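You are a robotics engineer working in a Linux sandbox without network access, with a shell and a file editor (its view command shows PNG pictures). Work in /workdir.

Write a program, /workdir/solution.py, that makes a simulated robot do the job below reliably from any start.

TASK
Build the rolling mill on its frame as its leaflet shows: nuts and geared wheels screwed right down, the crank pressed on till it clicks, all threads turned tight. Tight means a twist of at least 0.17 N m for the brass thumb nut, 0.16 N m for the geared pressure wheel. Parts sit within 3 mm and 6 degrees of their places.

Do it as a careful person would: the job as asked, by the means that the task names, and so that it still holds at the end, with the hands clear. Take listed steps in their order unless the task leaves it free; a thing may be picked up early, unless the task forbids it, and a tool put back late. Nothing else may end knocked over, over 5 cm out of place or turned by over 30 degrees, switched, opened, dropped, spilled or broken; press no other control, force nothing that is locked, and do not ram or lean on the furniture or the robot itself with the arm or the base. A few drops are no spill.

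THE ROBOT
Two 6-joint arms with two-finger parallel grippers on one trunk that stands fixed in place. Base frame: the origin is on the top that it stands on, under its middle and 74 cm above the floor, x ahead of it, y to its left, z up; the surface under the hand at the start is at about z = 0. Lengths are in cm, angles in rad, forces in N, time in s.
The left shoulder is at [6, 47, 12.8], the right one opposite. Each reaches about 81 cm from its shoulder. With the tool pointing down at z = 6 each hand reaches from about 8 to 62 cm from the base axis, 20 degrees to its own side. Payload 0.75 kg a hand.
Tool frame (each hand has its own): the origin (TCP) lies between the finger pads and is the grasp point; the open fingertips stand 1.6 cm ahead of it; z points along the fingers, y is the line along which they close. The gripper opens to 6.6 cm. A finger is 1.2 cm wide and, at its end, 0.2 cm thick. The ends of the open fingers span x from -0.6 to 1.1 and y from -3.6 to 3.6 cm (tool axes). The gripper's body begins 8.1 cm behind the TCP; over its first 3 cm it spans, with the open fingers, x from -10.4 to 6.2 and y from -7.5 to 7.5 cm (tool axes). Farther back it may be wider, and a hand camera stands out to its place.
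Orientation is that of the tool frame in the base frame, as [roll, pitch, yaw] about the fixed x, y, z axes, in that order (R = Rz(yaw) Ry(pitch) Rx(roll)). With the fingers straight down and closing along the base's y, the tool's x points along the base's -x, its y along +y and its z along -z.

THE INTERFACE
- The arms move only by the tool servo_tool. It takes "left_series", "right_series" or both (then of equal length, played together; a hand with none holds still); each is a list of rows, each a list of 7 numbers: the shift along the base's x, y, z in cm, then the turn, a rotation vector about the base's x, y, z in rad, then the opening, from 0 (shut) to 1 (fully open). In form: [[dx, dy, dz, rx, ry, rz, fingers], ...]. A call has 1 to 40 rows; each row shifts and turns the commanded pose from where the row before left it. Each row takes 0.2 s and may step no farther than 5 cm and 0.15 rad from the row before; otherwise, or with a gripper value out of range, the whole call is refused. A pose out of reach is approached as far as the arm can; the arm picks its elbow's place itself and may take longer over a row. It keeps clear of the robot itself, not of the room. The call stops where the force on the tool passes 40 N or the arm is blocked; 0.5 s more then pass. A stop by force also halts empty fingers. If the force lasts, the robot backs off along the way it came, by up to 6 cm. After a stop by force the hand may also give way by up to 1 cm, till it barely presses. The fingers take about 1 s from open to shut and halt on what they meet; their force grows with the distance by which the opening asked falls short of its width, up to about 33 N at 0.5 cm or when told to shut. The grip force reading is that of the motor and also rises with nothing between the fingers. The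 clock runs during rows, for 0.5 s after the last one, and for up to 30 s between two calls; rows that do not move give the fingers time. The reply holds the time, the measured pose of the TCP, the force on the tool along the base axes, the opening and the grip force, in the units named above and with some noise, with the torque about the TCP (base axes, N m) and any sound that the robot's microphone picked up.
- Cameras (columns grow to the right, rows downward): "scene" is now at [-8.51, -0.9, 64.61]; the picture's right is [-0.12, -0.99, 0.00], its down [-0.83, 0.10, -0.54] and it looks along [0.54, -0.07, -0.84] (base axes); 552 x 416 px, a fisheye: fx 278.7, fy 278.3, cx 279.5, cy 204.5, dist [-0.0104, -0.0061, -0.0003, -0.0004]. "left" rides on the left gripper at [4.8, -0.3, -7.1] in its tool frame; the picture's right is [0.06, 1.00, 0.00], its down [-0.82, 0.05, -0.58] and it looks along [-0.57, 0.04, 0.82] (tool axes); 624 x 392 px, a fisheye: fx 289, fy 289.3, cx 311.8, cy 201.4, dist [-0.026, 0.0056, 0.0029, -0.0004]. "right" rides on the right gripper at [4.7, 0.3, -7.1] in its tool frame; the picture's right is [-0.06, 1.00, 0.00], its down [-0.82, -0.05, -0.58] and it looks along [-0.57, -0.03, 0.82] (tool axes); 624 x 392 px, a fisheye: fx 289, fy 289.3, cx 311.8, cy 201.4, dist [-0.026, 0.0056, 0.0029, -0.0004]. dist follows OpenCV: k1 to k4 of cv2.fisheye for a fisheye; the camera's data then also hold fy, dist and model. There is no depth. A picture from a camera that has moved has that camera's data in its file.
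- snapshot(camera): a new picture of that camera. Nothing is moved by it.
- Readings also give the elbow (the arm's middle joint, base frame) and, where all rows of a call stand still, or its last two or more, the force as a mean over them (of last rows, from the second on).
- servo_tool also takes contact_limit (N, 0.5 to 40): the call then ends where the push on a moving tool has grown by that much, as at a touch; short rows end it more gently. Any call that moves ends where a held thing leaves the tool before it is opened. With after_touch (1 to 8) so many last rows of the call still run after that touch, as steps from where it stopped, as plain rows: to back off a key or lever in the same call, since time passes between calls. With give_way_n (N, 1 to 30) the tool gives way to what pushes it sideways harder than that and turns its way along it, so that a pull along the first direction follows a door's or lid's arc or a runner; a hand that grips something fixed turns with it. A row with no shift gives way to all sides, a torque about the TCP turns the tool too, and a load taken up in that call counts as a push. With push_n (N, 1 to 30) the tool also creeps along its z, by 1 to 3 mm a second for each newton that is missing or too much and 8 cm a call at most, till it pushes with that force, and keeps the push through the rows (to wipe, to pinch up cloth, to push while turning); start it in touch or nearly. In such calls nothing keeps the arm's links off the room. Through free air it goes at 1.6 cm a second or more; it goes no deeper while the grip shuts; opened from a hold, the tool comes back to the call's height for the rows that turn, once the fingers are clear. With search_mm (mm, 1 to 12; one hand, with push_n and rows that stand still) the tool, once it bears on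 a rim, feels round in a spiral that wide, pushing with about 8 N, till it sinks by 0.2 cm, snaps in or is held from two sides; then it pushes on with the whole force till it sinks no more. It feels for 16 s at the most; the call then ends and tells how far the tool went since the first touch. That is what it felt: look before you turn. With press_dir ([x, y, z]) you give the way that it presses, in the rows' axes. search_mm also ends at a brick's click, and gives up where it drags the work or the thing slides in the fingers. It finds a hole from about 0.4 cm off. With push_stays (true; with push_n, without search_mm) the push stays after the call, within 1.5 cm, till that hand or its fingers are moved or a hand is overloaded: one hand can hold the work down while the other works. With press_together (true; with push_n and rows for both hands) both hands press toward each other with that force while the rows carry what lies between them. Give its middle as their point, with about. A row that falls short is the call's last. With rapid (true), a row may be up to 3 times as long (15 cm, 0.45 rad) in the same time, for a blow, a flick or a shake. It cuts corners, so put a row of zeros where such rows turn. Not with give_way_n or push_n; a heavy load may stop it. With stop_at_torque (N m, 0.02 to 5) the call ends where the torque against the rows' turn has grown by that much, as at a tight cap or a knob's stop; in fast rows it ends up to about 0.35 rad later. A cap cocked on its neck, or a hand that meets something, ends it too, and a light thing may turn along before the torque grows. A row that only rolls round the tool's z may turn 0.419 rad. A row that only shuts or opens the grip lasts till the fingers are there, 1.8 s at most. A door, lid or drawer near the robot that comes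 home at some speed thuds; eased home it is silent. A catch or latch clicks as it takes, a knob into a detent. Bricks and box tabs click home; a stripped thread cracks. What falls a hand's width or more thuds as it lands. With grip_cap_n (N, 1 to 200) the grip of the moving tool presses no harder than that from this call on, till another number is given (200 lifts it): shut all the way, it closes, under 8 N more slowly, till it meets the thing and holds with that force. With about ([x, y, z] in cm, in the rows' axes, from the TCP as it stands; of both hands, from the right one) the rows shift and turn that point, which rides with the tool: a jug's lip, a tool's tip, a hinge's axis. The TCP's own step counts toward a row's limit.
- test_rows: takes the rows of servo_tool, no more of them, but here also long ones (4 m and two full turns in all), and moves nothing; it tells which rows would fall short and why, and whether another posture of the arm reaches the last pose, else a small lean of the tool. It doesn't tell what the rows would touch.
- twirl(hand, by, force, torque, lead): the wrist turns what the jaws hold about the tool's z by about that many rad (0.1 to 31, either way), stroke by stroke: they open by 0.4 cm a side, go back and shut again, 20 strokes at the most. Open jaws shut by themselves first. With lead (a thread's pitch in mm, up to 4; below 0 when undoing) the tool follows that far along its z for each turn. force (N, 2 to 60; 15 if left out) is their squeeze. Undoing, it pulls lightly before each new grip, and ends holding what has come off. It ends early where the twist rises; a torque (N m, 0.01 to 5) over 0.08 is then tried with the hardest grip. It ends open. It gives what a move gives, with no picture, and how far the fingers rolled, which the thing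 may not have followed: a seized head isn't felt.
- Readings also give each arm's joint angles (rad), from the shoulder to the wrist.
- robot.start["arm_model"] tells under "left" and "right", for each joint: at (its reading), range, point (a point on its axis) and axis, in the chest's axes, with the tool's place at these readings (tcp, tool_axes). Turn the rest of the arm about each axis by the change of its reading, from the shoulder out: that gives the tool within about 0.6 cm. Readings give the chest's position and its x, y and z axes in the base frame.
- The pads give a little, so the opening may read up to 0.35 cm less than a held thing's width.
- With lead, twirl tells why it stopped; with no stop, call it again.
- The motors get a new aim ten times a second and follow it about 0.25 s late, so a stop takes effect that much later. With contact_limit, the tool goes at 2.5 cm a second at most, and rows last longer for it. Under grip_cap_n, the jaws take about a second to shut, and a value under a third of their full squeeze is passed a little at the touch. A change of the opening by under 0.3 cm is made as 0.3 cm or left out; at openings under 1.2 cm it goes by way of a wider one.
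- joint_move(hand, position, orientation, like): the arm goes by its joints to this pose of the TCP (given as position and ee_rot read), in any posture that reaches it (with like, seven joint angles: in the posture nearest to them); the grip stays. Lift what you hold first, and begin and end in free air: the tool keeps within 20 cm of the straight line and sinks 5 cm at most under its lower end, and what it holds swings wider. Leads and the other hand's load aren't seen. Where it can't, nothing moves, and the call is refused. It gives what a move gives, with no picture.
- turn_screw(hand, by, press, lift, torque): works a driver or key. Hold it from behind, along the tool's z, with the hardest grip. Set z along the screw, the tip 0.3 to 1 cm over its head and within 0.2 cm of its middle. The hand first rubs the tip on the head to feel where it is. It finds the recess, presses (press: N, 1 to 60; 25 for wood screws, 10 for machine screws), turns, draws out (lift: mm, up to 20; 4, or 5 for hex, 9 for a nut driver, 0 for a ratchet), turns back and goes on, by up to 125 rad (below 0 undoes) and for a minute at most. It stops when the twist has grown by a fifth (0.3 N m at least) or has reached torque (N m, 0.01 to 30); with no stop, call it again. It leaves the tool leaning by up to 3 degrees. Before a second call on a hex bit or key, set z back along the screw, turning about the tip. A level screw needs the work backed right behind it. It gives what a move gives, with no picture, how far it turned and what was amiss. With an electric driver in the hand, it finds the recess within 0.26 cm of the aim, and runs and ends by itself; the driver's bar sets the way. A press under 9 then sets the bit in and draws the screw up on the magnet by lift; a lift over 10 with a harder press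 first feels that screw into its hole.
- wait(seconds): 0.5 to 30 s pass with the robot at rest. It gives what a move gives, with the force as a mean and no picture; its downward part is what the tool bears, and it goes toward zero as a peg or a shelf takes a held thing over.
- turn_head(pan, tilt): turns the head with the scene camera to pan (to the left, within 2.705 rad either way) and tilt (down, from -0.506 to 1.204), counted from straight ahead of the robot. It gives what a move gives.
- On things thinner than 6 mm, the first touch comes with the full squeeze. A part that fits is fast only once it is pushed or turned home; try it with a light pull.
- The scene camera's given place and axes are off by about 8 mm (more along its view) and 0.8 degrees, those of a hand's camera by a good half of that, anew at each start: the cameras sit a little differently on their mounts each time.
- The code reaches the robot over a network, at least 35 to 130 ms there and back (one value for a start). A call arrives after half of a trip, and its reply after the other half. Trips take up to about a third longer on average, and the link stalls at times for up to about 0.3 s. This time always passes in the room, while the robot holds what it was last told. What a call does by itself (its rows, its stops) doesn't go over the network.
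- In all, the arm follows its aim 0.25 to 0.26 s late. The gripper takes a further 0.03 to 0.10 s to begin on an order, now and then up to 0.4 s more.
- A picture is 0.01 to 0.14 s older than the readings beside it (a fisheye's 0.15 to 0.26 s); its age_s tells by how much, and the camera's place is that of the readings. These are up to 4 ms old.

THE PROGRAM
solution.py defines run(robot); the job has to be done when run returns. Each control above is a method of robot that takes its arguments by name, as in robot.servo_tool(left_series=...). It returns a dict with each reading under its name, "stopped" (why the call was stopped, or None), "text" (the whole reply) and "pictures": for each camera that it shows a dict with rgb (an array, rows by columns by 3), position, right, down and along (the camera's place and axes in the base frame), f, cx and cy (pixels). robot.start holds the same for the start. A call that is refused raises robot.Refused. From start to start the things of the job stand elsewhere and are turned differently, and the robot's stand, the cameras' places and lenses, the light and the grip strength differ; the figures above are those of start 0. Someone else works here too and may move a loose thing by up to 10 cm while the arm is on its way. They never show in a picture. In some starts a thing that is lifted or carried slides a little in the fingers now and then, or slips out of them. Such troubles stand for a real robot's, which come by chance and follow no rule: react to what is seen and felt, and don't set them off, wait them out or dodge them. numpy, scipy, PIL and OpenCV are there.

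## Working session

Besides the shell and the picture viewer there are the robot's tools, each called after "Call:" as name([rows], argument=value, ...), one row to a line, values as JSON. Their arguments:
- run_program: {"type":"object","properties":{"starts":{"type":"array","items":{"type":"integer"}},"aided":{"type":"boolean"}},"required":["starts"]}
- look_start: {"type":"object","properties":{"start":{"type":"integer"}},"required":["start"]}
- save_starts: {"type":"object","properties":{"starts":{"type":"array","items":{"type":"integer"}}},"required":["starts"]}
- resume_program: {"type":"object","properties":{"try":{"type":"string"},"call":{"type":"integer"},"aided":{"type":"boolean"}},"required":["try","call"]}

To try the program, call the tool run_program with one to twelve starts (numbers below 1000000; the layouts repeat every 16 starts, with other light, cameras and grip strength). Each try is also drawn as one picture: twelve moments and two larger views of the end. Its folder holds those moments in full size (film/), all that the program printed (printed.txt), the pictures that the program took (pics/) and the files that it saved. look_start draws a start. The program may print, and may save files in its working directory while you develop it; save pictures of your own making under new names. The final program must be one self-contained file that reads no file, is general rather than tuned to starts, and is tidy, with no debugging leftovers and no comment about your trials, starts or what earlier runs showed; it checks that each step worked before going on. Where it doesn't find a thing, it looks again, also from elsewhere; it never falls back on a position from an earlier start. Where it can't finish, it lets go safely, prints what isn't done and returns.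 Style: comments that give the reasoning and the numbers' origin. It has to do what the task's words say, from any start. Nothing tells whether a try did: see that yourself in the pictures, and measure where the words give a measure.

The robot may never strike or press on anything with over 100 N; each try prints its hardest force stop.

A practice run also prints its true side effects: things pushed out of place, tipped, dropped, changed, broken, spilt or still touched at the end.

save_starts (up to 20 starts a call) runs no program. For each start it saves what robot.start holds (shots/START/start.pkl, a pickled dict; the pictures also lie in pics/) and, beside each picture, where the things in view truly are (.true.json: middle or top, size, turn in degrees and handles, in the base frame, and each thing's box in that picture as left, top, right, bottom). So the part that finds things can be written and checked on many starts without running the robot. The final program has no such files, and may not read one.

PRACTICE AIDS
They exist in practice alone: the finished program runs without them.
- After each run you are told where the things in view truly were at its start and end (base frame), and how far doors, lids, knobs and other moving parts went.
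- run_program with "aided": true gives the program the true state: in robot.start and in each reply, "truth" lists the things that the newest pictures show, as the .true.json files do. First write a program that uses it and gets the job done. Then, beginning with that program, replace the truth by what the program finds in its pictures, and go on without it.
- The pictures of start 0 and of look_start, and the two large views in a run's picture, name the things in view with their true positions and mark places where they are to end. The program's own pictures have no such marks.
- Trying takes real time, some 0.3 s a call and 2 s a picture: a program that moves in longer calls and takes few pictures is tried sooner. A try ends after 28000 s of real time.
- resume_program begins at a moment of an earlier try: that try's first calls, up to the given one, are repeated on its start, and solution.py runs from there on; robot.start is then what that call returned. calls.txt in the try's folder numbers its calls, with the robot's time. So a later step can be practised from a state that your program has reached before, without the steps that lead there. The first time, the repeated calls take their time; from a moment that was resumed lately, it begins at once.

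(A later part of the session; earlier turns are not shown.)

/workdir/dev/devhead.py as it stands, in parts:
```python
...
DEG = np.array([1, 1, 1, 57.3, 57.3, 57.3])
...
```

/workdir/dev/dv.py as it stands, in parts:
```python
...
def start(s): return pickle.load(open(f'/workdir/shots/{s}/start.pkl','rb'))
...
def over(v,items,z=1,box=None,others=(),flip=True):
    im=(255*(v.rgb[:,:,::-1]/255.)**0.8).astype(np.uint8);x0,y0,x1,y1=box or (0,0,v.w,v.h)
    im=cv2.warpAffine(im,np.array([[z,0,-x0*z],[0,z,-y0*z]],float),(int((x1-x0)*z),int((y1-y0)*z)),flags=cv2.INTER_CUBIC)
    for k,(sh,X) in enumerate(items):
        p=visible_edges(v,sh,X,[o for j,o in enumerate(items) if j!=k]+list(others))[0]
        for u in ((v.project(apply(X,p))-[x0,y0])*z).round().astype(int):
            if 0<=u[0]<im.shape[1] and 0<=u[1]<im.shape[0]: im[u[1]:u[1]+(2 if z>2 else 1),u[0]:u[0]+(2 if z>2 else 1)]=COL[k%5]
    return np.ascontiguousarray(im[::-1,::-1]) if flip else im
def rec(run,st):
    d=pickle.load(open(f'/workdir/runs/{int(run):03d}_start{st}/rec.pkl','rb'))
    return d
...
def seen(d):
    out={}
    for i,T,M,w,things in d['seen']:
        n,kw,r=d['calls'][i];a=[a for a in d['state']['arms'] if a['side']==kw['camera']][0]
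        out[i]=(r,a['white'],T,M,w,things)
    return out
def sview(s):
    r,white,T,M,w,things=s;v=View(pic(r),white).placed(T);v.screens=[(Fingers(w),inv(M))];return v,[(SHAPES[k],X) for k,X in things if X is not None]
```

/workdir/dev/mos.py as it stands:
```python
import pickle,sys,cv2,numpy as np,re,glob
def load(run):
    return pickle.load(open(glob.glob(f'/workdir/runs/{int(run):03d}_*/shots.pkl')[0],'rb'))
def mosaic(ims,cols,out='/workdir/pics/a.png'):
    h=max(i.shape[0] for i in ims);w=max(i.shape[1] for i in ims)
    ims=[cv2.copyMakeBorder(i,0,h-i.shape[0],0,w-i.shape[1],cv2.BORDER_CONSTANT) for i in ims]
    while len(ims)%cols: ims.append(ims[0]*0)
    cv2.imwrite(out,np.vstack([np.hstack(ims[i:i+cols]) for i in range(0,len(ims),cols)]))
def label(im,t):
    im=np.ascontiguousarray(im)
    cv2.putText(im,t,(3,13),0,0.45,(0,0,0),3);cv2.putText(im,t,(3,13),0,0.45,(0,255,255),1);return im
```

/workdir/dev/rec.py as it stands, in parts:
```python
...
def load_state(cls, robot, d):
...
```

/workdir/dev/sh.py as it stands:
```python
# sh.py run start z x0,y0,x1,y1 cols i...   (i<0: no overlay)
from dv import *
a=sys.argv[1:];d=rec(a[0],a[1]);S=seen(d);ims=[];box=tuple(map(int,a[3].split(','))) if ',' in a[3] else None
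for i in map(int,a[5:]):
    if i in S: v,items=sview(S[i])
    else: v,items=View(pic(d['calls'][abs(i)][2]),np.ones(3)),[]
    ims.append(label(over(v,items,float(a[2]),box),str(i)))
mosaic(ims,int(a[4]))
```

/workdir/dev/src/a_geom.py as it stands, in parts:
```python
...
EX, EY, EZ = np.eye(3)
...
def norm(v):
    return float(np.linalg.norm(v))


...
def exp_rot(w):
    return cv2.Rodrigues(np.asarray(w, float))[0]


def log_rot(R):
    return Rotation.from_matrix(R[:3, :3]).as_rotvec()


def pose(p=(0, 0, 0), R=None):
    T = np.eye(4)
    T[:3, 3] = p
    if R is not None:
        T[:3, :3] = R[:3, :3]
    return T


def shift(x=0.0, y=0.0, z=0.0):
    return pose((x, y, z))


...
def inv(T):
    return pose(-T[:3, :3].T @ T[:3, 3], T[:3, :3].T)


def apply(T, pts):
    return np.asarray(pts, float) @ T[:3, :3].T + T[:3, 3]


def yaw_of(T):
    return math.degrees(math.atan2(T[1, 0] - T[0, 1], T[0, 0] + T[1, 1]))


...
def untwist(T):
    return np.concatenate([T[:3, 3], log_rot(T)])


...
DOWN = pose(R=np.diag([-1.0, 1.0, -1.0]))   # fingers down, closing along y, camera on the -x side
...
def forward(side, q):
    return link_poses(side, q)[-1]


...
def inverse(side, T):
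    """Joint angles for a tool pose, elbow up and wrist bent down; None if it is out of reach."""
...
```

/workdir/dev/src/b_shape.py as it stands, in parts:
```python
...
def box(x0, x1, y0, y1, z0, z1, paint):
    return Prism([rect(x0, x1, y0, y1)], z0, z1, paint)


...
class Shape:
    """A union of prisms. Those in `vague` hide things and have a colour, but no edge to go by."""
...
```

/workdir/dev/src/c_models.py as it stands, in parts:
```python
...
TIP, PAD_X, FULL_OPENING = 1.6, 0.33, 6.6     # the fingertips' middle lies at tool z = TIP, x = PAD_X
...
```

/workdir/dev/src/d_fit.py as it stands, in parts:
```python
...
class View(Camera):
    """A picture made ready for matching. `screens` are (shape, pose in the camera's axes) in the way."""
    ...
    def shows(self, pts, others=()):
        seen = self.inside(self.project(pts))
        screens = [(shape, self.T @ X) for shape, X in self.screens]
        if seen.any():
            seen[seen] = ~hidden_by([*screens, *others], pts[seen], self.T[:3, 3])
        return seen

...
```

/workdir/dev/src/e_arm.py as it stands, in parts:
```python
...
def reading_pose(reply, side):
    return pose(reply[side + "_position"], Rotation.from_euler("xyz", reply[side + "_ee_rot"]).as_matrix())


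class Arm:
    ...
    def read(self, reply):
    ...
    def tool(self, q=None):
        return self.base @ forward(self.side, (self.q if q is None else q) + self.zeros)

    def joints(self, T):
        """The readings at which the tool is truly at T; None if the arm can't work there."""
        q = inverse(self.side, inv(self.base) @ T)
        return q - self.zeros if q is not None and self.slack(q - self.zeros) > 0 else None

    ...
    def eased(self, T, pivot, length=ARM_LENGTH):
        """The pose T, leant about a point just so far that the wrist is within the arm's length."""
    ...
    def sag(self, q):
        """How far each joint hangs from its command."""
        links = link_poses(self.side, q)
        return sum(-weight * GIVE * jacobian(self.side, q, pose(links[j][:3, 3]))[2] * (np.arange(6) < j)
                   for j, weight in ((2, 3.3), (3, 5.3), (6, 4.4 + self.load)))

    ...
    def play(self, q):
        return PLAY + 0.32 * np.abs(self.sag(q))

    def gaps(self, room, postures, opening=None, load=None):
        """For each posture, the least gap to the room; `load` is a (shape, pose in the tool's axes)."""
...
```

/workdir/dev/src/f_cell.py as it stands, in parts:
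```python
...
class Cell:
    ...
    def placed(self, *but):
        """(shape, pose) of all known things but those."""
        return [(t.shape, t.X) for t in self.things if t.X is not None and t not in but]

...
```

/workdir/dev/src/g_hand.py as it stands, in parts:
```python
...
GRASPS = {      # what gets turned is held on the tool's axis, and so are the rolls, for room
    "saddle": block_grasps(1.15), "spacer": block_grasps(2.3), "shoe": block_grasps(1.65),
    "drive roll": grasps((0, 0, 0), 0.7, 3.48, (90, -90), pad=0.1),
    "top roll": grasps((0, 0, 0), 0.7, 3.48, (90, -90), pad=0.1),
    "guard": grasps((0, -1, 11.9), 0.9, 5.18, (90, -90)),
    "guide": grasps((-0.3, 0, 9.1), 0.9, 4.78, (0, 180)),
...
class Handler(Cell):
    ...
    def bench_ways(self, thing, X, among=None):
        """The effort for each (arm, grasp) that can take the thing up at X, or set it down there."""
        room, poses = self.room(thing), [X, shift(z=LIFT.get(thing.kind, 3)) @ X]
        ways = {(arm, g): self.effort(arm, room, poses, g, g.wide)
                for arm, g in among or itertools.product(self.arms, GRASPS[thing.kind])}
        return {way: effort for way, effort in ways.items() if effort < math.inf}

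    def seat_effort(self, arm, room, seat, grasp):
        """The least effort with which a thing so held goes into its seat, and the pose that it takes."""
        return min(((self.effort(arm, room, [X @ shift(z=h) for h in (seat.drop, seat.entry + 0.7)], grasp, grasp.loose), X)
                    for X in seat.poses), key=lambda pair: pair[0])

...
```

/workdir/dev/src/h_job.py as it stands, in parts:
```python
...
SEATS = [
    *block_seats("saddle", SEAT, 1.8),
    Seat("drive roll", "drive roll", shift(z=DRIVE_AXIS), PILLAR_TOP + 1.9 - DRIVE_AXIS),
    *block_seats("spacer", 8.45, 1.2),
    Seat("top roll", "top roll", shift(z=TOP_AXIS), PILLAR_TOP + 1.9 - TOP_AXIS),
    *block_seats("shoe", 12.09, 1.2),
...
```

```bash
cd /workdir/dev; ./lg 14 0 "== gear side nut" "^locate\|^pick\|^held\|^lifted" 140 | cut -c1-200
```

```text
===== gear side nut 0
fetch gear side nut left lean 0 [-13.47 -9.79 . ] relay False
grip 2.02 2.27 33.20
steer [ .04 -.14 .04 -.03 .05 -.03] [3.7, -6.1, 1.8] 2.02
offer [ .2 -.04 .08 .3 .13 .22]
steer [ .18 -.08 .64 -.93 -.03 .45] [3.3, -4.2, 7.2] 2.02
on 416.40 [.02 .32 .93] -.00 2.02 [3.3, -4.2, 7.2] -.02 [(17.9, 98.0, 2)]
hold [-.34 . 1.55]
first 420.00 [ .16 -.14 .74] 2.89 2.04 [5.9, -9.8, -2.9] .05 [(17.7, -68.0, 1)]
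steer [ .02 -.01 -.31 .01 .01 -.26] [-.9, .9, -3.2] 2.02
pulled 421.60 [ .14 -.16 1.33] 2.89 2.02 [-.9, .9, -3.2] -.05 [(18.3, -69.0, 1)]
steer [-.02 -.03 -.17 -. .06 -.03] [2.3, -3.7, 3.5] 2.02
back 422.90 [ .14 -.13 .57] 2.89 2.02 [2.3, -3.7, 3.5] .00 [(17.5, -69.0, 0)]
down 430.90 [.03 .02 .34] -2.90 4.03 [2.3, -3.4, 1.9] -.07 [(17.5, -69.0, 0)]
spun 437.10 [ .09 -.05 .2 ] 2.88 2.07 [.2, -1.1, -.3] .06 [(17.4, -23.0, 0)]
down 444.60 [-.01 -.04 .52] -2.89 4.09 [3.1, -5.1, 2.2] .00 [(17.4, -23.0, 0)]
spun 451.20 [ .05 -.04 .44] 2.89 2.07 [1.7, -2.0, -.4] .08 [(17.3, 22.0, 0)]
down 458.70 [.15 .16 .39] -2.90 4.09 [1.0, -4.6, 1.6] .02 [(17.3, 22.0, 0)]
spun 466.70 [-.12 .15 .28] 2.89 2.10 [-1.5, 1.5, -.4] .06 [(17.2, 67.0, 0)]
down 474.10 [ .15 -.1 .43] -2.90 4.09 [.4, -.1, 1.9] -.02 [(17.2, 67.0, 0)]
spun 481.90 [ .1 -.09 -.06] 2.89 2.07 [-.8, .0, .0] .09 [(17.2, 114.0, 0)]
down 489.20 [-.02 .02 .35] -2.90 4.09 [1.8, -2.5, 2.2] -.01 [(17.2, 113.0, 0)]
spun 495.80 [-.17 .17 .25] 2.88 2.10 [-1.9, 4.1, 3.5] .06 [(17.1, 157.0, 0)]
down 503.70 [-. -.1 .43] -2.90 4.09 [-.4, -1.1, 1.0] .03 [(17.1, 157.0, 0)]
spun 511.30 [ .04 -.02 .01] 2.89 2.07 [-1.7, 2.4, -1.0] .03 [(17.0, -158.0, 0)]
down 518.70 [ .04 -.04 .16] -2.90 4.09 [4.0, -4.8, 2.1] -.01 [(17.0, -159.0, 0)]
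#75 servo_tool t=525.7 stopped in row 15 (left hand): the torque grew by the amount asked
spun 525.70 [-.14 .03 .11] 2.41 2.16 [.0, -1.1, 1.2] -.02 [(16.9, -82.0, 0)]
down 532.00 [ .17 -.05 .04] -1.01 4.12 [2.3, -3.8, .3] -.06 [(16.9, -82.0, 0)]
tight 533.70 [ .19 -.06 .03] -.98 2.13 [2.3, -4.5, 1.7] .10 [(16.9, -82.0, 0)]
tight 534.60 [ .2 -.06 .03] -.94 2.10 [2.5, -4.9, 1.4] .09 [(16.9, -82.0, 0)]
tight 535.40 [ .23 -.07 .03] -.90 2.07 [3.2, -6.0, 5.3] .07 [(16.9, -82.0, 0)]
tight 536.20 [ .18 -.07 .03] -.85 2.04 [2.9, -5.2, 2.4] .04 [(16.9, -82.0, 0)]
tight 537.10 [ .19 -.08 .02] -.82 2.02 [3.8, -8.6, 4.5] .09 [(16.9, -82.0, 0)]
tight 537.90 [ .17 -.08 .02] -.78 2.02 [.4, -2.7, 1.0] .28 [(16.9, -83.0, 0)]
tight 538.80 [ .16 -.09 .02] -.74 2.02 [.2, -1.8, .4] .27 [(16.9, -85.0, 0)]
tight 539.60 [ .15 -.09 .02] -.71 2.02 [-.9, -.5, -.1] .32 [(16.9, -86.0, 0)]
tight 540.80 [ .11 -.08 .04] -.56 2.04 [.8, -2.4, -.4] .41 [(16.9, -93.0, 0)]
tight 542.10 [ .06 -.07 .04] -.41 2.07 [.6, -3.8, 2.8] .51 [(16.9, -99.0, 0)]
tight 543.40 [-.04 .04 .02] -.26 2.13 [-1.2, -1.4, 1.0] .42 [(16.9, -99.0, 0)]
tight 544.60 [-.13 .21 .03] -.10 2.16 [-1.3, .1, 3.8] .21 [(16.9, -100.0, 0)]
tight 545.80 [-.14 .4 .02] .05 2.04 [-4.1, 5.7, .4] .13 [(16.9, -100.0, 0)]
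tight 547.10 [-.14 .55 .03] .19 1.99 [-4.9, 5.6, 2.2] .33 [(16.9, -100.0, 0)]
===== crank side nut 549.70
fetch crank side nut right lean 0 [ -4.63 -16.12 -.05] relay False
grip 2.18 2.27 33.70
steer [-.01 -.01 .04 1.18 -.67 .07] [-5.7, -8.5, -3.4] 2.18
offer [ .02 -.02 .03 1.09 -.72 .07]
steer [-. -.03 .22 .37 -.14 -.15] [-.1, .2, 6.0] 2.18
on 571.30 [.04 .03 .89] -.03 2.18 [-.1, .2, 6.0] .00 [(17.5, -122.0, 0)]
hold [.08 .01 1.92]
first 575.00 [ .01 -.06 .83] 2.89 2.18 [-4.9, -7.6, .7] .08 [(17.5, 70.0, 0)]
steer [ .02 -.01 -.89 -.07 .05 -.23] [-.9, -.9, -13.5] 2.18
pulled 576.40 [ .01 -.05 .84] 2.90 2.18 [-.9, -.9, -13.5] -.02 [(17.5, 70.0, 0)]
steer [-. -. -. .01 -.01 . ] [1.8, 4.2, 1.1] 2.18
back 577.50 [ .01 -.05 .83] 2.90 2.18 [1.8, 4.2, 1.1] .01 [(17.5, 70.0, 0)]
down 584.80 [ .02 -.01 .7 ] -2.90 4.09 [-1.9, -.9, -.2] .05 [(17.5, 70.0, 0)]
spun 592.60 [.05 .06 .36] 2.89 2.07 [-3.3, -5.2, -.1] .07 [(17.4, 95.0, 0)]
down 600.90 [.23 .12 .98] -2.90 4.09 [1.9, 2.4, 2.1] .06 [(17.4, 95.0, 0)]
spun 609.20 [.08 .14 .42] 2.90 2.07 [-4.3, -6.1, .5] .02 [(17.3, 141.0, 0)]
down 617.00 [.12 .1 1. ] -2.90 4.09 [-3.4, -7.4, -2.3] .00 [(17.3, 141.0, 0)]
spun 624.10 [.08 .17 .56] 2.89 2.07 [3.5, 6.2, 6.6] .07 [(17.2, -173.0, 0)]
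down 631.50 [.12 .17 1.14] -2.89 4.09 [.2, -1.1, 1.2] .03 [(17.2, -174.0, 0)]
spun 637.50 [.04 . .34] 2.90 2.07 [-.7, -2.1, -.3] .07 [(17.1, -130.0, 0)]
down 644.90 [-.02 .14 .35] -2.90 4.09 [1.8, 1.8, 2.4] -.01 [(17.1, -130.0, 0)]
spun 651.80 [.06 .16 .15] 2.90 2.07 [-3.8, -5.3, -1.8] .06 [(17.0, -85.0, 0)]
down 659.60 [ .14 -. .93] -2.90 4.09 [-5.3, -7.9, -3.5] -.02 [(17.0, -85.0, 0)]
spun 667.70 [.08 .23 .4 ] 2.89 2.07 [-.3, .9, -.1] .08 [(16.9, -38.0, 0)]
down 675.10 [.08 .09 .78] -2.89 4.09 [-5.4, -7.6, -2.3] -.02 [(16.9, -38.0, 0)]
#189 servo_tool t=680.3 stopped in row 7 (right hand): the torque grew by the amount asked
spun 680.30 [ .01 -.76 .69] -.53 1.85 [1.5, 2.3, 2.1] -.03 [(16.9, -130.0, 0)]
down 685.30 [.08 .06 .63] -1.01 4.03 [-5.7, -7.5, -2.6] -.03 [(16.9, -130.0, 0)]
tight 687.30 [.01 .08 .63] -.98 2.02 [1.9, 3.1, 5.5] .23 [(16.9, -132.0, 0)]
tight 688.10 [.01 .08 .63] -.93 2.02 [-.9, -1.2, 2.1] .26 [(16.9, -135.0, 0)]
tight 689.00 [.02 .08 .63] -.90 2.02 [1.3, 1.3, 4.3] .28 [(16.9, -136.0, 0)]
tight 689.80 [.02 .08 .63] -.87 2.02 [.6, 1.2, 4.5] .32 [(16.9, -138.0, 0)]
tight 690.70 [.02 .08 .62] -.82 2.02 [.2, .5, 4.0] .35 [(16.9, -141.0, 0)]
tight 691.50 [.03 .09 .62] -.78 2.02 [4.2, 5.6, 7.9] .37 [(16.9, -143.0, 0)]
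tight 692.40 [.03 .09 .62] -.75 2.04 [.1, .8, 3.7] .42 [(16.9, -144.0, 0)]
tight 693.20 [.03 .09 .62] -.70 2.04 [2.4, 3.7, 7.9] .41 [(16.9, -146.0, 0)]
tight 694.50 [.04 .03 .62] -.56 2.07 [-3.8, -7.2, .2] .43 [(16.9, -151.0, 0)]
tight 695.70 [ .01 -.14 .59] -.40 2.13 [-5.1, -6.8, -.1] .35 [(16.9, -151.0, 0)]
tight 697.10 [-.04 -.29 .59] -.25 2.13 [-8.7, -13.8, .9] .32 [(16.9, -152.0, 0)]
tight 698.30 [-.2 -.38 .58] -.10 2.02 [-2.8, -4.7, 6.8] .30 [(16.9, -152.0, 0)]
tight 699.60 [-.35 -.51 .59] .05 1.99 [-10.2, -16.3, .6] .38 [(16.9, -152.0, 0)]
tight 700.80 [-.44 -.54 .59] .20 1.93 [-12.3, -19.3, -1.0] .54 [(16.9, -154.0, 0)]
===== gear side wheel 703.40
fetch gear side wheel right lean 0 [10.78 -7.55 .05] relay [-19.62 -2.45 . ]
grip 5.18 5.66 33.00
steer [-.03 .01 .03 .19 -.28 .13] [.0, .0, 1.3] 5.18
steer [-.03 .03 .34 .08 -.18 -.13] [-.2, -3.0, 4.8] 5.18
fetch gear side wheel left lean 0 [-19.67 -2.45 .14] relay False
grip 5.18 5.66 32.80
steer [ .05 -.08 .07 -.24 -.05 -.07] [4.9, -8.1, 1.3] 5.18
offer [ .09 -.12 .04 -.26 .17 -.2 ]
steer [-.09 . .12 .04 .18 -.2 ] [4.3, -6.0, 1.7] 5.18
entered after 1
steer [-.08 -.03 .41 -.39 .4 -.1 ] [4.6, -7.4, 3.6] 5.18
on 757.30 [-.02 -.05 4.58] .05 5.18 [4.6, -7.4, 3.6] -.04 [(18.1, -109.0, 0)]
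hold [.03 .07 5.42]
first 760.90 [-.01 -.07 4.44] 2.88 5.18 [3.5, -4.6, -3.5] .09 [(18.0, 90.0, 0)]
steer [-.11 -.08 -.89 -.91 .83 -.41] [-4.5, 7.2, -12.7] 5.18
pulled 762.60 [-.03 -.05 4.45] 2.89 5.18 [-4.5, 7.2, -12.7] -.09 [(18.0, 90.0, 0)]
steer [ .01 .01 .01 .01 -.01 . ] [.6, -.1, -2.4] 5.18
back 763.60 [-.02 -.06 4.45] 2.89 5.18 [.6, -.1, -2.4] -.03 [(18.0, 90.0, 0)]
down 771.10 [-.02 .02 4.94] -2.89 6.58 [4.3, -6.3, 2.1] .02 [(18.0, 90.0, 0)]
spun 777.40 [ .08 -.13 4.99] 2.90 5.21 [3.5, -7.0, .4] .09 [(17.9, 126.0, 0)]
down 785.60 [. .07 4.98] -2.89 6.61 [5.2, -6.3, 3.0] -.03 [(17.9, 126.0, 0)]
spun 792.20 [-.06 .02 4.95] 2.88 5.29 [.2, -1.4, -.2] .07 [(17.8, 158.0, 0)]
down 799.60 [.01 .05 4.94] -2.90 6.58 [4.6, -7.7, 2.4] .02 [(17.8, 158.0, 0)]
spun 805.80 [-.05 .03 4.9 ] 2.88 5.21 [4.7, -7.2, -.6] .05 [(17.6, -175.0, 0)]
down 814.10 [.02 .01 5.06] -2.90 6.61 [5.4, -5.8, 2.8] -.04 [(17.6, -175.0, 0)]
#294 servo_tool t=820.5 stopped in row 15 (left hand): the torque grew by the amount asked
spun 820.50 [-.06 -.04 4.96] 2.15 5.24 [1.7, -2.7, 2.5] -.37 [(17.5, -103.0, 0)]
down 826.50 [.17 .13 5.11] -1.01 6.61 [4.1, -5.6, 2.3] -.02 [(17.5, -103.0, 0)]
tight 828.90 [ .09 -.03 5.14] -.98 5.18 [.7, -3.8, .9] .36 [(17.5, -104.0, 0)]
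tight 829.70 [ .09 -.03 5.14] -.94 5.18 [1.2, -5.2, -.2] .39 [(17.5, -107.0, 0)]
tight 830.50 [ .09 -.03 5.13] -.91 5.18 [1.9, -6.1, .3] .40 [(17.5, -109.0, 0)]
tight 831.40 [ .05 -.04 5.14] -.87 5.18 [.2, -5.3, -.1] .68 [(17.5, -109.0, 0)]
tight 832.40 [ .13 -.06 5.15] -.83 5.15 [3.2, -7.9, -.1] .74 [(17.5, -109.0, 0)]
tight 833.20 [ .11 -.06 5.14] -.80 5.18 [1.3, -7.1, -.5] .95 [(17.5, -109.0, 0)]
tight 834.10 [ .09 -.07 5.15] -.77 5.18 [2.6, -8.6, 2.0] 1.08 [(17.5, -109.0, 0)]
tight 835.30 [ .14 -.08 5.15] -.72 5.18 [3.5, -9.2, 2.8] .91 [(17.5, -109.0, 0)]
tight 836.60 [ .04 -.07 5.15] -.56 5.18 [3.2, -7.8, 2.0] .60 [(17.5, -109.0, 0)]
tight 837.80 [ .05 -.09 5.15] -.43 5.18 [1.3, -8.6, -.4] 1.13 [(17.5, -109.0, 0)]
tight 839.10 [-.09 .03 5.13] -.26 5.18 [-.4, -1.8, .2] .61 [(17.5, -109.0, 0)]
tight 840.30 [-.11 .07 5.14] -.13 5.18 [-.3, -4.2, -.1] 1.06 [(17.5, -109.0, 0)]
tight 841.50 [-.27 .4 5.15] .03 5.15 [-2.9, 2.3, -.4] .87 [(17.5, -109.0, 0)]
tight 842.80 [-.34 .78 5.14] .18 5.04 [-5.7, 6.4, 2.3] .78 [(17.5, -109.0, 0)]
```

```bash
cd /workdir/dev; ./lg 14 0 "== gear side nut" "^steer" 14 | cut -c1-200; cat > t29.py <<'E'
from dv import *
d=rec(14,0);C=d['calls'];job=load_state(Job,None,d['state']);arm=job.arms[1];arm.held=None
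# integrate the command backwards/forwards from a stop
idx=[i for i in range(128,192) if C[i][0]=='servo_tool' and 'right_series' in C[i][1]]
T=None
for i in idx:
    n,kw,r=C[i];arm.read(r)
    if T is None: T=forward('right',arm.q-arm.sag(arm.q))
    else:
        for row in kw['right_series']: T=pose(T[:3,3]+row[:3],exp_rot(row[3:6])@T[:3,:3])
    qc=inverse('right',T)
    if i<165: print(i,len(kw['right_series']),np.round(arm.q[:5],3).tolist(),np.round((qc-arm.q+arm.sag(arm.q))[:5]*1000,1), apply(arm.tool(),TIP*EZ)[2].round(2))
print(arm.play(arm.q)*1000,arm.sag(arm.q)*1000)
E
python t29.py
```

```text
===== gear side nut 0
fetch gear side nut left lean 0 [-13.47 -9.79 . ] relay False
locate nut .59 .90 [-.06 .04 .02 -.02 .01 .44]
locate nut .51 .84 [-.04 -.02 .02 -.05 -.02 .44]
pick error [.1 .06 1.64]
grip 2.02 2.27 33.20
lifted [ .01 -.1 3.15] [.0, .4, -3.0]
held nut .57 .67 72.50 [-.03 -.01 -.06 -.58 -.8 -.07]
held nut .46 .69 69.50 [ .02 .01 -.04 .38 1.39 -.1 ]
held nut .50 .66 71.50 [ .03 . -.04 .09 .26 -.06]
offer [ .2 -.04 .08 .3 .13 .22]
on 416.40 [.02 .32 .93] -.00 2.02 [3.3, -4.2, 7.2] -.02 [(17.9, 98.0, 2)]
hold [-.34 . 1.55]
first 420.00 [ .16 -.14 .74] 2.89 2.04 [5.9, -9.8, -2.9] .05 [(17.7, -68.0, 1)]
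129 15 [1.026, 0.78, 0.497, -0.028, 1.852] [ 0.  0. -0. -0.  0.] 17.26
131 4 [1.026, 0.777, 0.503, -0.028, 1.848] [ -1.  -35.7 -27.5  -1.    8.9] 17.27
133 2 [1.026, 0.777, 0.503, -0.028, 1.848] [ -0.9 -13.9 -13.   -0.7   3.7] 17.26
135 1 [1.026, 0.777, 0.503, -0.029, 1.844] [ -1.2 -13.8 -13.2  -0.2   7.9] 17.26
136 3 [1.022, 0.689, 0.602, -0.023, 1.76] [ -4.2 -28.6   1.7   3.6   2.1] 19.16
137 15 [1.021, 0.669, 0.635, -0.021, 1.749] [ -0.2  -7.7 -32.9  -7.1  15.4] 19.26
138 5 [1.022, 0.716, 0.622, -0.017, 1.757] [ -1.7   6.6 -24.   -7.6  15.5] 17.12
140 1 [1.021, 0.729, 0.604, -0.015, 1.769] [-1.1 -6.4 -5.6 -9.4  4. ] 16.96
141 15 [1.025, 0.723, 0.619, -0.024, 1.757] [ -5.9  -4.6 -14.4   2.8  10.1] 16.79
143 1 [1.024, 0.723, 0.619, -0.023, 1.758] [ -5.4  -4.8 -14.1   1.5   9.8] 16.79
144 3 [1.024, 0.698, 0.592, -0.024, 1.769] [  0.  -32.5  -4.9   1.6  -1.9] 18.95
145 15 [1.026, 0.695, 0.59, -0.03, 1.766] [  3.8 -23.8 -12.8  -7.4   9.7] 19.2
146 5 [1.024, 0.711, 0.621, -0.028, 1.747] [  0.5   9.5 -33.9  -5.9  26.6] 17.41
148 1 [1.023, 0.725, 0.6, -0.022, 1.765] [  1.3  -3.8 -13.8 -11.1   8.5] 17.27
149 15 [1.03, 0.721, 0.623, -0.038, 1.751] [ -6.3  -4.6 -26.8   5.3  15.8] 16.85
151 1 [1.028, 0.725, 0.601, -0.034, 1.761] [-4.  -9.3 -5.7  1.8  5.2] 17.22
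152 3 [1.027, 0.695, 0.611, -0.026, 1.772] [ -3.6 -28.6 -12.4   0.9   4.3] 18.54
153 15 [1.025, 0.69, 0.61, -0.032, 1.77] [  4.1 -18.3 -21.5  -7.4  14.1] 18.83
154 5 [1.024, 0.722, 0.601, -0.025, 1.766] [  0.5   4.3 -23.4  -8.2  14.2] 17.43
156 1 [1.024, 0.732, 0.591, -0.025, 1.774] [  1.2  -6.5 -13.3  -8.2   6.3] 17.14
157 15 [1.025, 0.734, 0.593, -0.024, 1.772] [ -3.6 -12.1  -8.   -0.5   2.7] 16.99
159 1 [1.025, 0.734, 0.593, -0.028, 1.77] [ -3.4 -12.3  -8.1   3.7   4.9] 16.98
160 3 [1.024, 0.693, 0.607, -0.025, 1.761] [ -3.4 -29.7  -8.6   4.6   4. ] 18.8
161 15 [1.023, 0.686, 0.612, -0.026, 1.758] [  2.3 -20.5 -17.2  -6.8  10.5] 19.04
162 5 [1.024, 0.71, 0.617, -0.023, 1.75] [  5.5  10.5 -28.7  -5.4  24.7] 17.57
164 1 [1.024, 0.721, 0.613, -0.023, 1.759] [  6.   -0.4 -25.1  -4.7  15.6] 17.07
[ 5.2  12.52  8.5   1.38  1.62  4.8 ] [ 0.   23.5   9.07  0.26  0.07 -0.  ]
```

```bash
cd /workdir/dev; grep "^frame" ../runs/014_start0/log.txt | head -8; cat > t30.py <<'E'
from dv import *
for run,st in ((12,0),(14,0)):
  d=rec(run,st);S=seen(d);M0={}
  for i,s in S.items():
    side=d['calls'][i][1]['camera'];M=s[3]
    if side not in M0 or norm(M[:3,3]-M0[side][:3,3])>0.04: print(run,i,side,M[:3,3],(log_rot(M)*57.3));M0[side]=M
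  print([len(a['sightings']) for a in d['state']['arms']])
E
python t30.py
```

```text
frame left px 3.61 edges 0.65 n 246.50 moved [-0.02  0.02 -0.12  0.04  0.26  0.02]
frame left px 3.98 edges 0.66 n 203.00 moved [-0.03  0.04 -0.14  0.1   0.18  0.06]
frame left px 3.88 edges 0.64 n 207.50 moved [0.   0.03 0.02 0.04 0.04 0.04]
frame left px 2.81 edges 0.64 n 293.50 moved [0.06 0.2  0.08 0.14 0.12 0.11]
frame left px 2.96 edges 0.69 n 268.00 moved [-0.05  0.04  0.07  0.07  0.08 -0.08]
frame left px 2.83 edges 0.65 n 261.50 moved [-0.07  0.04  0.07  0.04  0.11 -0.19]
frame right px 3.09 edges 0.56 n 329.50 moved [-0.03 -0.04 -0.06  0.06  0.13 -0.04]
frame right px 3.17 edges 0.56 n 194.00 moved [ 0.05  0.03 -0.    0.02  0.11 -0.1 ]
12 32 left [ 4.96 -0.01 -6.65] [-28.03 -26.42  83.53]
12 176 right [ 5.09  0.44 -7.63] [-26.77 -28.58  90.3 ]
[38, 15]
14 2 left [ 4.96 -0.02 -6.66] [-28.13 -26.34  83.55]
14 116 right [ 5.09  0.44 -7.63] [-26.74 -28.59  90.3 ]
[42, 18]
```

```bash
cd /workdir/dev; cat > t30.py <<'E'
from dv import *
for run,st in ((12,0),(13,0),(14,0)):
  d=rec(run,st);C=d['calls'];last={};n0=0
  for i,(n,kw,r) in enumerate(C):
    if n!='servo_tool': continue
    side='left' if 'left_series' in kw else 'right';rows=np.array(kw[side+'_series']);T=reading_pose(r,side)
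    if len(rows)==1 and rows[0,6]==0 and not rows[0,:6].any() and side in last and 'grip_cap_n' not in kw: print(run,i,side,untwist(inv(last[side])@T)*DEG,r[side+'_gripper_width'],T[2,3])
    last[side]=T
E
python t30.py;  python sh.py 14 0 3 212,140,412,320 2 4 8 10 12
```

```text
12 36 left [-0.04 -0.08  0.03  0.3  -0.11  0.11] 2.3 2.18
12 54 left [-0.18  0.06  0.19 -0.14 -0.52  0.1 ] 2.3 1.85
12 73 left [ 0.02 -0.03  0.04  0.06  0.11 -0.12] 3.44 3.68
12 95 left [ 0.06  0.08  0.05 -0.23  0.12  0.11] 2.21 3.27
12 114 left [-0.01 -0.11 -0.04  0.32 -0.11  0.11] 2.24 3.44
12 132 left [ 0.09  0.05  0.03 -0.12 -0.01 -0.52] 3.44 3.61
12 161 left [ 0.02 -0.02 -0.02 -0.   -0.11  0.12] 2.27 2.7
12 180 right [ 0.    0.    0.06 -0.05 -0.06  0.12] 2.27 2.5
12 203 left [ 0.01  0.01  0.01  0.11 -0.    0.  ] 5.12 12.44
12 220 left [-0.03  0.03  0.06 -0.04 -0.17  0.11] 4.76 9.73
12 237 left [ 0.09 -0.09  0.28  0.34 -0.18 -0.22] 3.58 1.77
12 254 left [ 0.11  0.06  0.19 -0.11  0.52 -0.01] 2.02 1.95
12 299 right [0.01 0.03 0.02 0.   0.06 0.06] 2.18 2.06
13 6 left [ 0.1  -0.    0.19 -0.11  0.28 -0.12] 2.02 2.08
13 40 right [ 0.    0.02  0.12  0.    0.11 -0.  ] 2.18 1.99
13 75 right [ 0.   -0.04  0.21  0.23  0.11 -0.12] 5.18 5.38
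13 90 left [ 0.02 -0.03  0.13  0.17 -0.22  0.23] 5.15 5.54
14 6 left [ 0.24 -0.    0.32  0.17  0.91 -0.31] 2.02 1.7
14 120 right [ 0.01  0.    0.03 -0.12 -0.   -0.11] 2.18 1.9
14 233 right [ 0.06 -0.02  0.12  0.11 -0.   -0.17] 5.18 5.57
14 248 left [ 0.01 -0.01  0.18  0.23 -0.23  0.12] 5.18 5.55
```

View /workdir/pics/a.png

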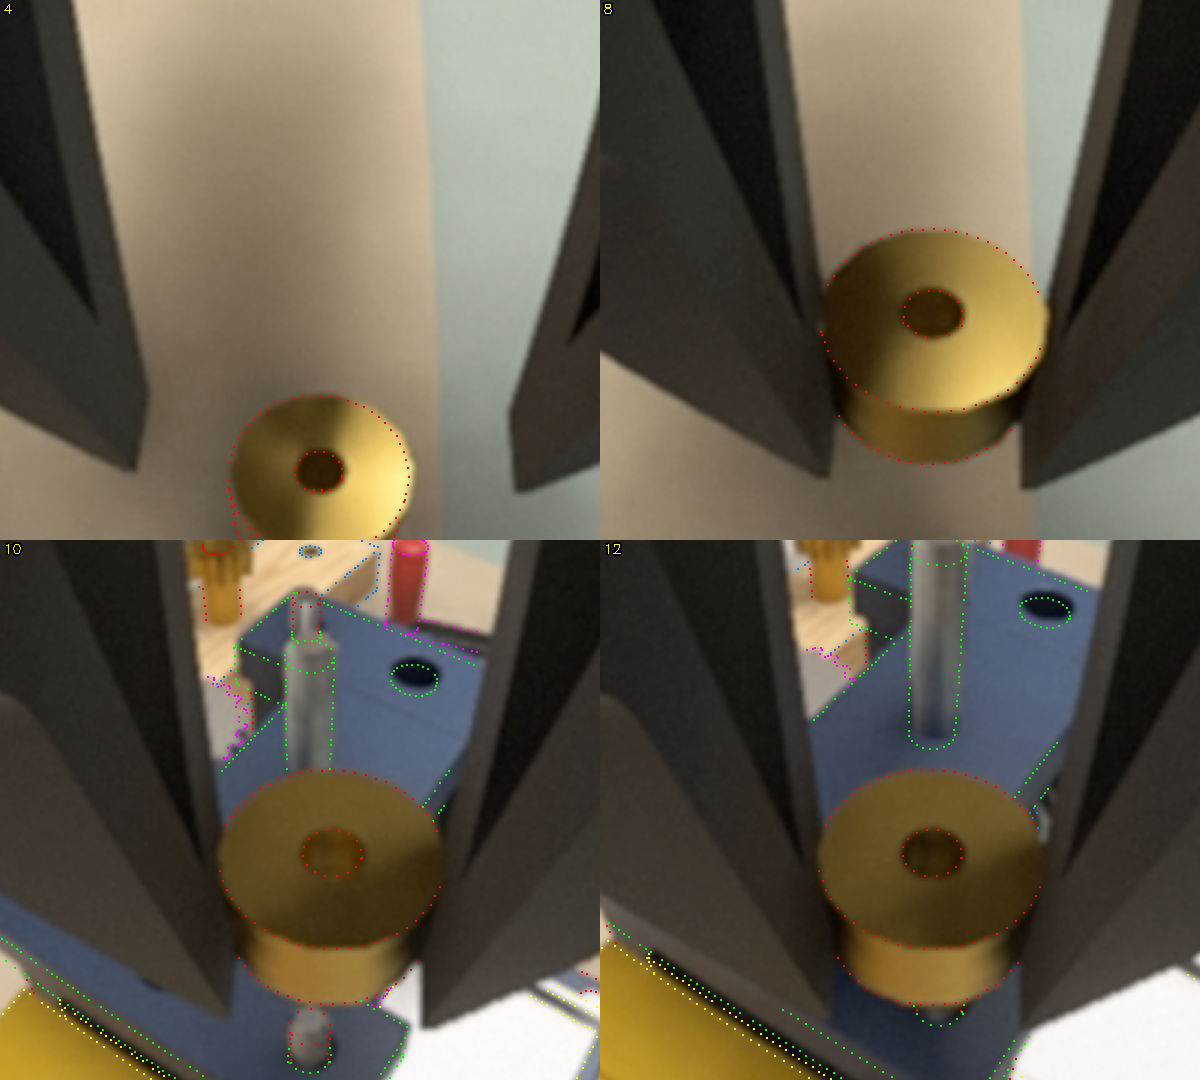

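```bash
cd /workdir/dev; cat t24.py; cat > t31.py <<'E'
from dv import *
import collections
for st,kind in ((0,'wheel'),(4,'wheel'),(7,'drive roll')):
    d=rec(9,st);job=load_state(Job,None,d['state'])
    n=14 if kind=='wheel' else 2
    for seat in SEATS[:n]:
        ts=[t for t in job.things if t.kind==seat.kind and not t.fitted];t=min(ts,key=lambda t:norm(t.X[:2,3]));t.X=seat.X;t.fitted=True
    seat=SEATS[n];t=[t for t in job.things if t.kind==kind and not t.fitted][0]
    print(st,t.X[:3,3],[(u.kind,u.X[:3,3].round(1).tolist(),round(yaw_of(u.X))) for u in job.things if not u.fitted and u is not t and norm(u.X[:2,3]-t.X[:2,3])<12])
    room=job.room(t)
    print('picks',[(a.side,g.lean,round(e,1)) for (a,g),e in job.bench_ways(t,t.X).items()][:12])
    print('ends',[(a.side,g.lean,round(e,1)) for a in job.arms for g in GRASPS[kind][:18] for e in [job.seat_effort(a,room,seat,g)[0]] if e<99])
    if kind=='wheel':
      a=job.arms[1]
      for g in GRASPS[kind]:
        q=a.joints(a.eased(t.X@g.T,apply(t.X,g.point)))
        if q is not None and abs(g.lean)<13: print(g.lean,round(yaw_of(t.X@g.T@DOWN)),a.gaps(room,q,g.wide).round(1),end='; ')
      print()
E
python t31.py
```

```text
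from dv import *
import a_geom;a_geom.ECHO=False
for st in map(int,sys.argv[1:]):
    d=rec(9,st);c=load_state(Job,None,d['state']);out=[];t0=time.time()
    for seat in SEATS:
        plans=[(c.plan(t,seat),t) for t in c.things if t.kind==seat.kind and not t.fitted and t.X is not None]
        plans=[(*p,t) for p,t in plans if p]
        if not plans: out.append(f"{seat.kind}:NONE[{LOG[-1][-24:]}]");t=[t for t in c.things if t.kind==seat.kind and not t.fitted][0]
        else:
            e,arm,g,relay,t=min(plans,key=lambda p:p[0]);out.append(f"{seat.kind}:{arm.side[0]}{g.lean}{'R' if relay is not None else ''}({e:.0f})")
        t.X,t.fitted=seat.X,True
    print(st,round(time.time()-t0),' '.join(out))Traceback (most recent call last):
  File "/workdir/dev/t31.py", line 7, in <module>
    ts=[t for t in job.things if t.kind==seat.kind and not t.fitted];t=min(ts,key=lambda t:norm(t.X[:2,3]));t.X=seat.X;t.fitted=True
                                                                       ~~~^^^^^^^^^^^^^^^^^^^^^^^^^^^^^^^^^
  File "/workdir/dev/t31.py", line 7, in <lambda>
    ts=[t for t in job.things if t.kind==seat.kind and not t.fitted];t=min(ts,key=lambda t:norm(t.X[:2,3]));t.X=seat.X;t.fitted=True
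                                                                                                ~~~^^^^^^
TypeError: 'NoneType' object is not subscriptable
```

```bash
cd /workdir/dev; python - <<'E'
from dv import *
for st in range(8):
    d=rec(9,st);print(st,[t['kind'] for t in d['state']['things'] if t['X'] is None])
E
sed -i 's/t=min(ts,key=lambda t:norm(t.X\[:2,3\]))/t=min(ts,key=lambda t:99 if t.X is None else norm(t.X[:2,3]))/; s/if not u.fitted and u is not t and/if not u.fitted and u is not t and u.X is not None and/' t31.py; python t31.py
```

```text
0 ['wheel']
1 []
2 []
3 []
4 []
5 []
6 []
7 []Traceback (most recent call last):
  File "/workdir/dev/t31.py", line 9, in <module>
    print(st,t.X[:3,3],[(u.kind,u.X[:3,3].round(1).tolist(),round(yaw_of(u.X))) for u in job.things if not u.fitted and u is not t and u.X is not None and norm(u.X[:2,3]-t.X[:2,3])<12])
             ~~~^^^^^^
TypeError: 'NoneType' object is not subscriptable
```

```bash
cd /workdir/dev; sed -i 's/d=rec(9,st);job=load_state(Job,None,d\[.state.\])/d=rec(9,st) if st else rec(12,0);job=load_state(Job,None,d["state"] if st else d["marks"]["gear side saddle"][1])/' t31.py; python t31.py
```

```text
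0 [ 23.18 -26.86  -0.02] []
picks [('right', -12, np.float64(0.5)), ('right', -24, np.float64(0.9)), ('right', -36, np.float64(2.1)), ('right', -12, np.float64(0.8)), ('right', -24, np.float64(1.0)), ('right', 24, np.float64(1.2)), ('right', 36, np.float64(1.9)), ('right', 12, np.float64(1.8)), ('right', 24, np.float64(1.7)), ('right', 36, np.float64(2.3)), ('right', 12, np.float64(1.1)), ('right', 24, np.float64(1.2))]
ends [('left', 12, np.float64(0.8)), ('left', -12, np.float64(0.5)), ('left', 24, np.float64(1.1)), ('left', -24, np.float64(0.8)), ('left', 36, np.float64(1.8)), ('left', -36, np.float64(1.7)), ('left', 48, np.float64(2.9)), ('left', -48, np.float64(2.9)), ('left', 12, np.float64(0.8)), ('left', -12, np.float64(0.5)), ('left', 24, np.float64(1.1)), ('left', -24, np.float64(0.8)), ('left', 36, np.float64(1.8)), ('left', -36, np.float64(1.7)), ('left', 48, np.float64(2.9)), ('left', -48, np.float64(2.9)), ('right', 0, np.float64(1.5)), ('right', 12, np.float64(0.6)), ('right', -12, np.float64(0.4)), ('right', 24, np.float64(1.0)), ('right', -24, np.float64(0.8)), ('right', 36, np.float64(1.7)), ('right', -36, np.float64(1.7)), ('right', 48, np.float64(2.8)), ('right', -48, np.float64(2.8)), ('right', 0, np.float64(1.5)), ('right', 12, np.float64(0.6)), ('right', -12, np.float64(0.4)), ('right', 24, np.float64(1.0)), ('right', -24, np.float64(0.8)), ('right', 36, np.float64(1.7)), ('right', -36, np.float64(1.7)), ('right', 48, np.float64(2.8)), ('right', -48, np.float64(2.8))]
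0 17 [-2.9]; 12 17 [-3.]; -12 17 [0.7]; 0 47 [-2.9]; 12 47 [-3.1]; -12 47 [0.3]; 0 77 [-2.9]; 12 77 [-2.1]; -12 77 [-0.9]; 0 107 [-2.9]; 12 107 [-2.4]; -12 107 [-2.6]; 0 137 [-2.9]; 12 137 [-1.4]; -12 137 [-4.6]; 0 167 [-2.9]; 12 167 [0.1]; -12 167 [-3.9]; 0 -163 [-2.9]; 12 -163 [0.7]; -12 -163 [-3.]; 0 -133 [-2.9]; 12 -133 [0.3]; -12 -133 [-2.3]; 0 -103 [-2.9]; 12 -103 [-0.9]; -12 -103 [-2.1]; 0 -73 [-2.9]; 12 -73 [-2.6]; -12 -73 [-2.4]; 0 -43 [-2.9]; 12 -43 [-4.6]; -12 -43 [-1.4]; 0 -13 [-2.9]; 12 -13 [-3.9]; -12 -13 [0.1]; 
4 [ 22.18 -24.4   -0.03] [('tee', [14.4, -20.5, 2.8], 0), ('holder', [14.6, -20.5, -0.0], 0)]
picks []
ends [('left', 0, np.float64(0.3)), ('left', 12, np.float64(0.5)), ('left', -12, np.float64(0.4)), ('left', 24, np.float64(0.9)), ('left', -24, np.float64(0.8)), ('left', 36, np.float64(1.7)), ('left', -36, np.float64(1.7)), ('left', 48, np.float64(2.8)), ('left', -48, np.float64(2.9)), ('left', 0, np.float64(0.3)), ('left', 12, np.float64(0.5)), ('left', -12, np.float64(0.4)), ('left', 24, np.float64(0.9)), ('left', -24, np.float64(0.8)), ('left', 36, np.float64(1.7)), ('left', -36, np.float64(1.7)), ('left', 48, np.float64(2.8)), ('left', -48, np.float64(2.9)), ('right', 24, np.float64(2.6)), ('right', -24, np.float64(1.6)), ('right', 36, np.float64(1.9)), ('right', -36, np.float64(1.7)), ('right', 48, np.float64(2.9)), ('right', -48, np.float64(2.8)), ('right', 24, np.float64(2.6)), ('right', -24, np.float64(1.6)), ('right', 36, np.float64(1.9)), ('right', -36, np.float64(1.7)), ('right', 48, np.float64(2.9)), ('right', -48, np.float64(2.8))]
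0 26 [-5.2]; 12 26 [-5.6]; -12 26 [-1.8]; 0 56 [-5.2]; 12 56 [-4.7]; -12 56 [-2.2]; 0 86 [-5.2]; 12 86 [-4.]; -12 86 [-3.9]; 0 116 [-5.2]; 12 116 [-3.5]; -12 116 [-6.7]; 0 146 [-5.2]; 12 146 [-3.6]; -12 146 [-6.6]; 0 176 [-5.2]; 12 176 [-2.7]; -12 176 [-6.2]; 12 -154 [-1.8]; 0 -124 [-5.2]; 12 -124 [-2.2]; -12 -124 [-4.7]; 0 -94 [-5.2]; 12 -94 [-3.9]; -12 -94 [-4.]; 0 -64 [-5.2]; 12 -64 [-6.7]; -12 -64 [-3.5]; 0 -34 [-5.2]; 12 -34 [-6.6]; -12 -34 [-3.6]; 0 -4 [-5.2]; 12 -4 [-6.2]; -12 -4 [-2.7]; 
7 [-5.08 23.98  2.7 ] [('cradle', [-2.2, 22.4, -0.0], -29), ('top roll', [0.7, 20.8, 2.7], -29)]
picks [('left', 0, np.float64(0.4)), ('left', 12, np.float64(0.5)), ('left', -12, np.float64(0.5)), ('left', 24, np.float64(1.0)), ('left', -24, np.float64(1.1)), ('left', 36, np.float64(1.8)), ('left', -36, np.float64(1.9)), ('left', -48, np.float64(3.2)), ('left', 0, np.float64(0.3)), ('left', 12, np.float64(0.4)), ('left', -12, np.float64(0.5)), ('left', 24, np.float64(0.9))]
ends [('right', 0, np.float64(0.4)), ('right', 0, np.float64(0.6))]
```

```bash
cd /workdir/dev; cat > t32.py <<'E'
from dv import *
B=Shape([box(-8,16,-53,-41,0,27,'white')],gap=0.5)
ims=[]
for run,st in ((12,0),(14,0),(12,3),(12,4)):
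    d=rec(run,st);S=seen(d);last=None
    for i in S:
        v,items=sview(S[i])
        if v.shows(np.array([(4,-47,5),(4,-47,20),(-3,-47,12),(11,-47,12.)])).sum()>=3 and (last is None or norm(last-v.T[:3,3])>6):
            last=v.T[:3,3];print(run,st,i,last);ims.append(label(over(v,[(B,np.eye(4))]),f'{run} {st} {i}'))
for s in (4,3):
    v=View(start(s)['pictures']['scene'],np.ones(3));v=v.placed(shift(-32,{4:-13,3:7}[s])@v.T);ims.append(over(v,[(B,np.eye(4))],2,(240,20,552,216),flip=False))
mosaic(ims[-6:],2)
E
python t32.py
```

```text
12 0 248 [-0.15  4.91 27.61]
14 0 332 [-1.93  9.22 31.47]
12 4 37 [-25.59 -31.04  32.52]
```

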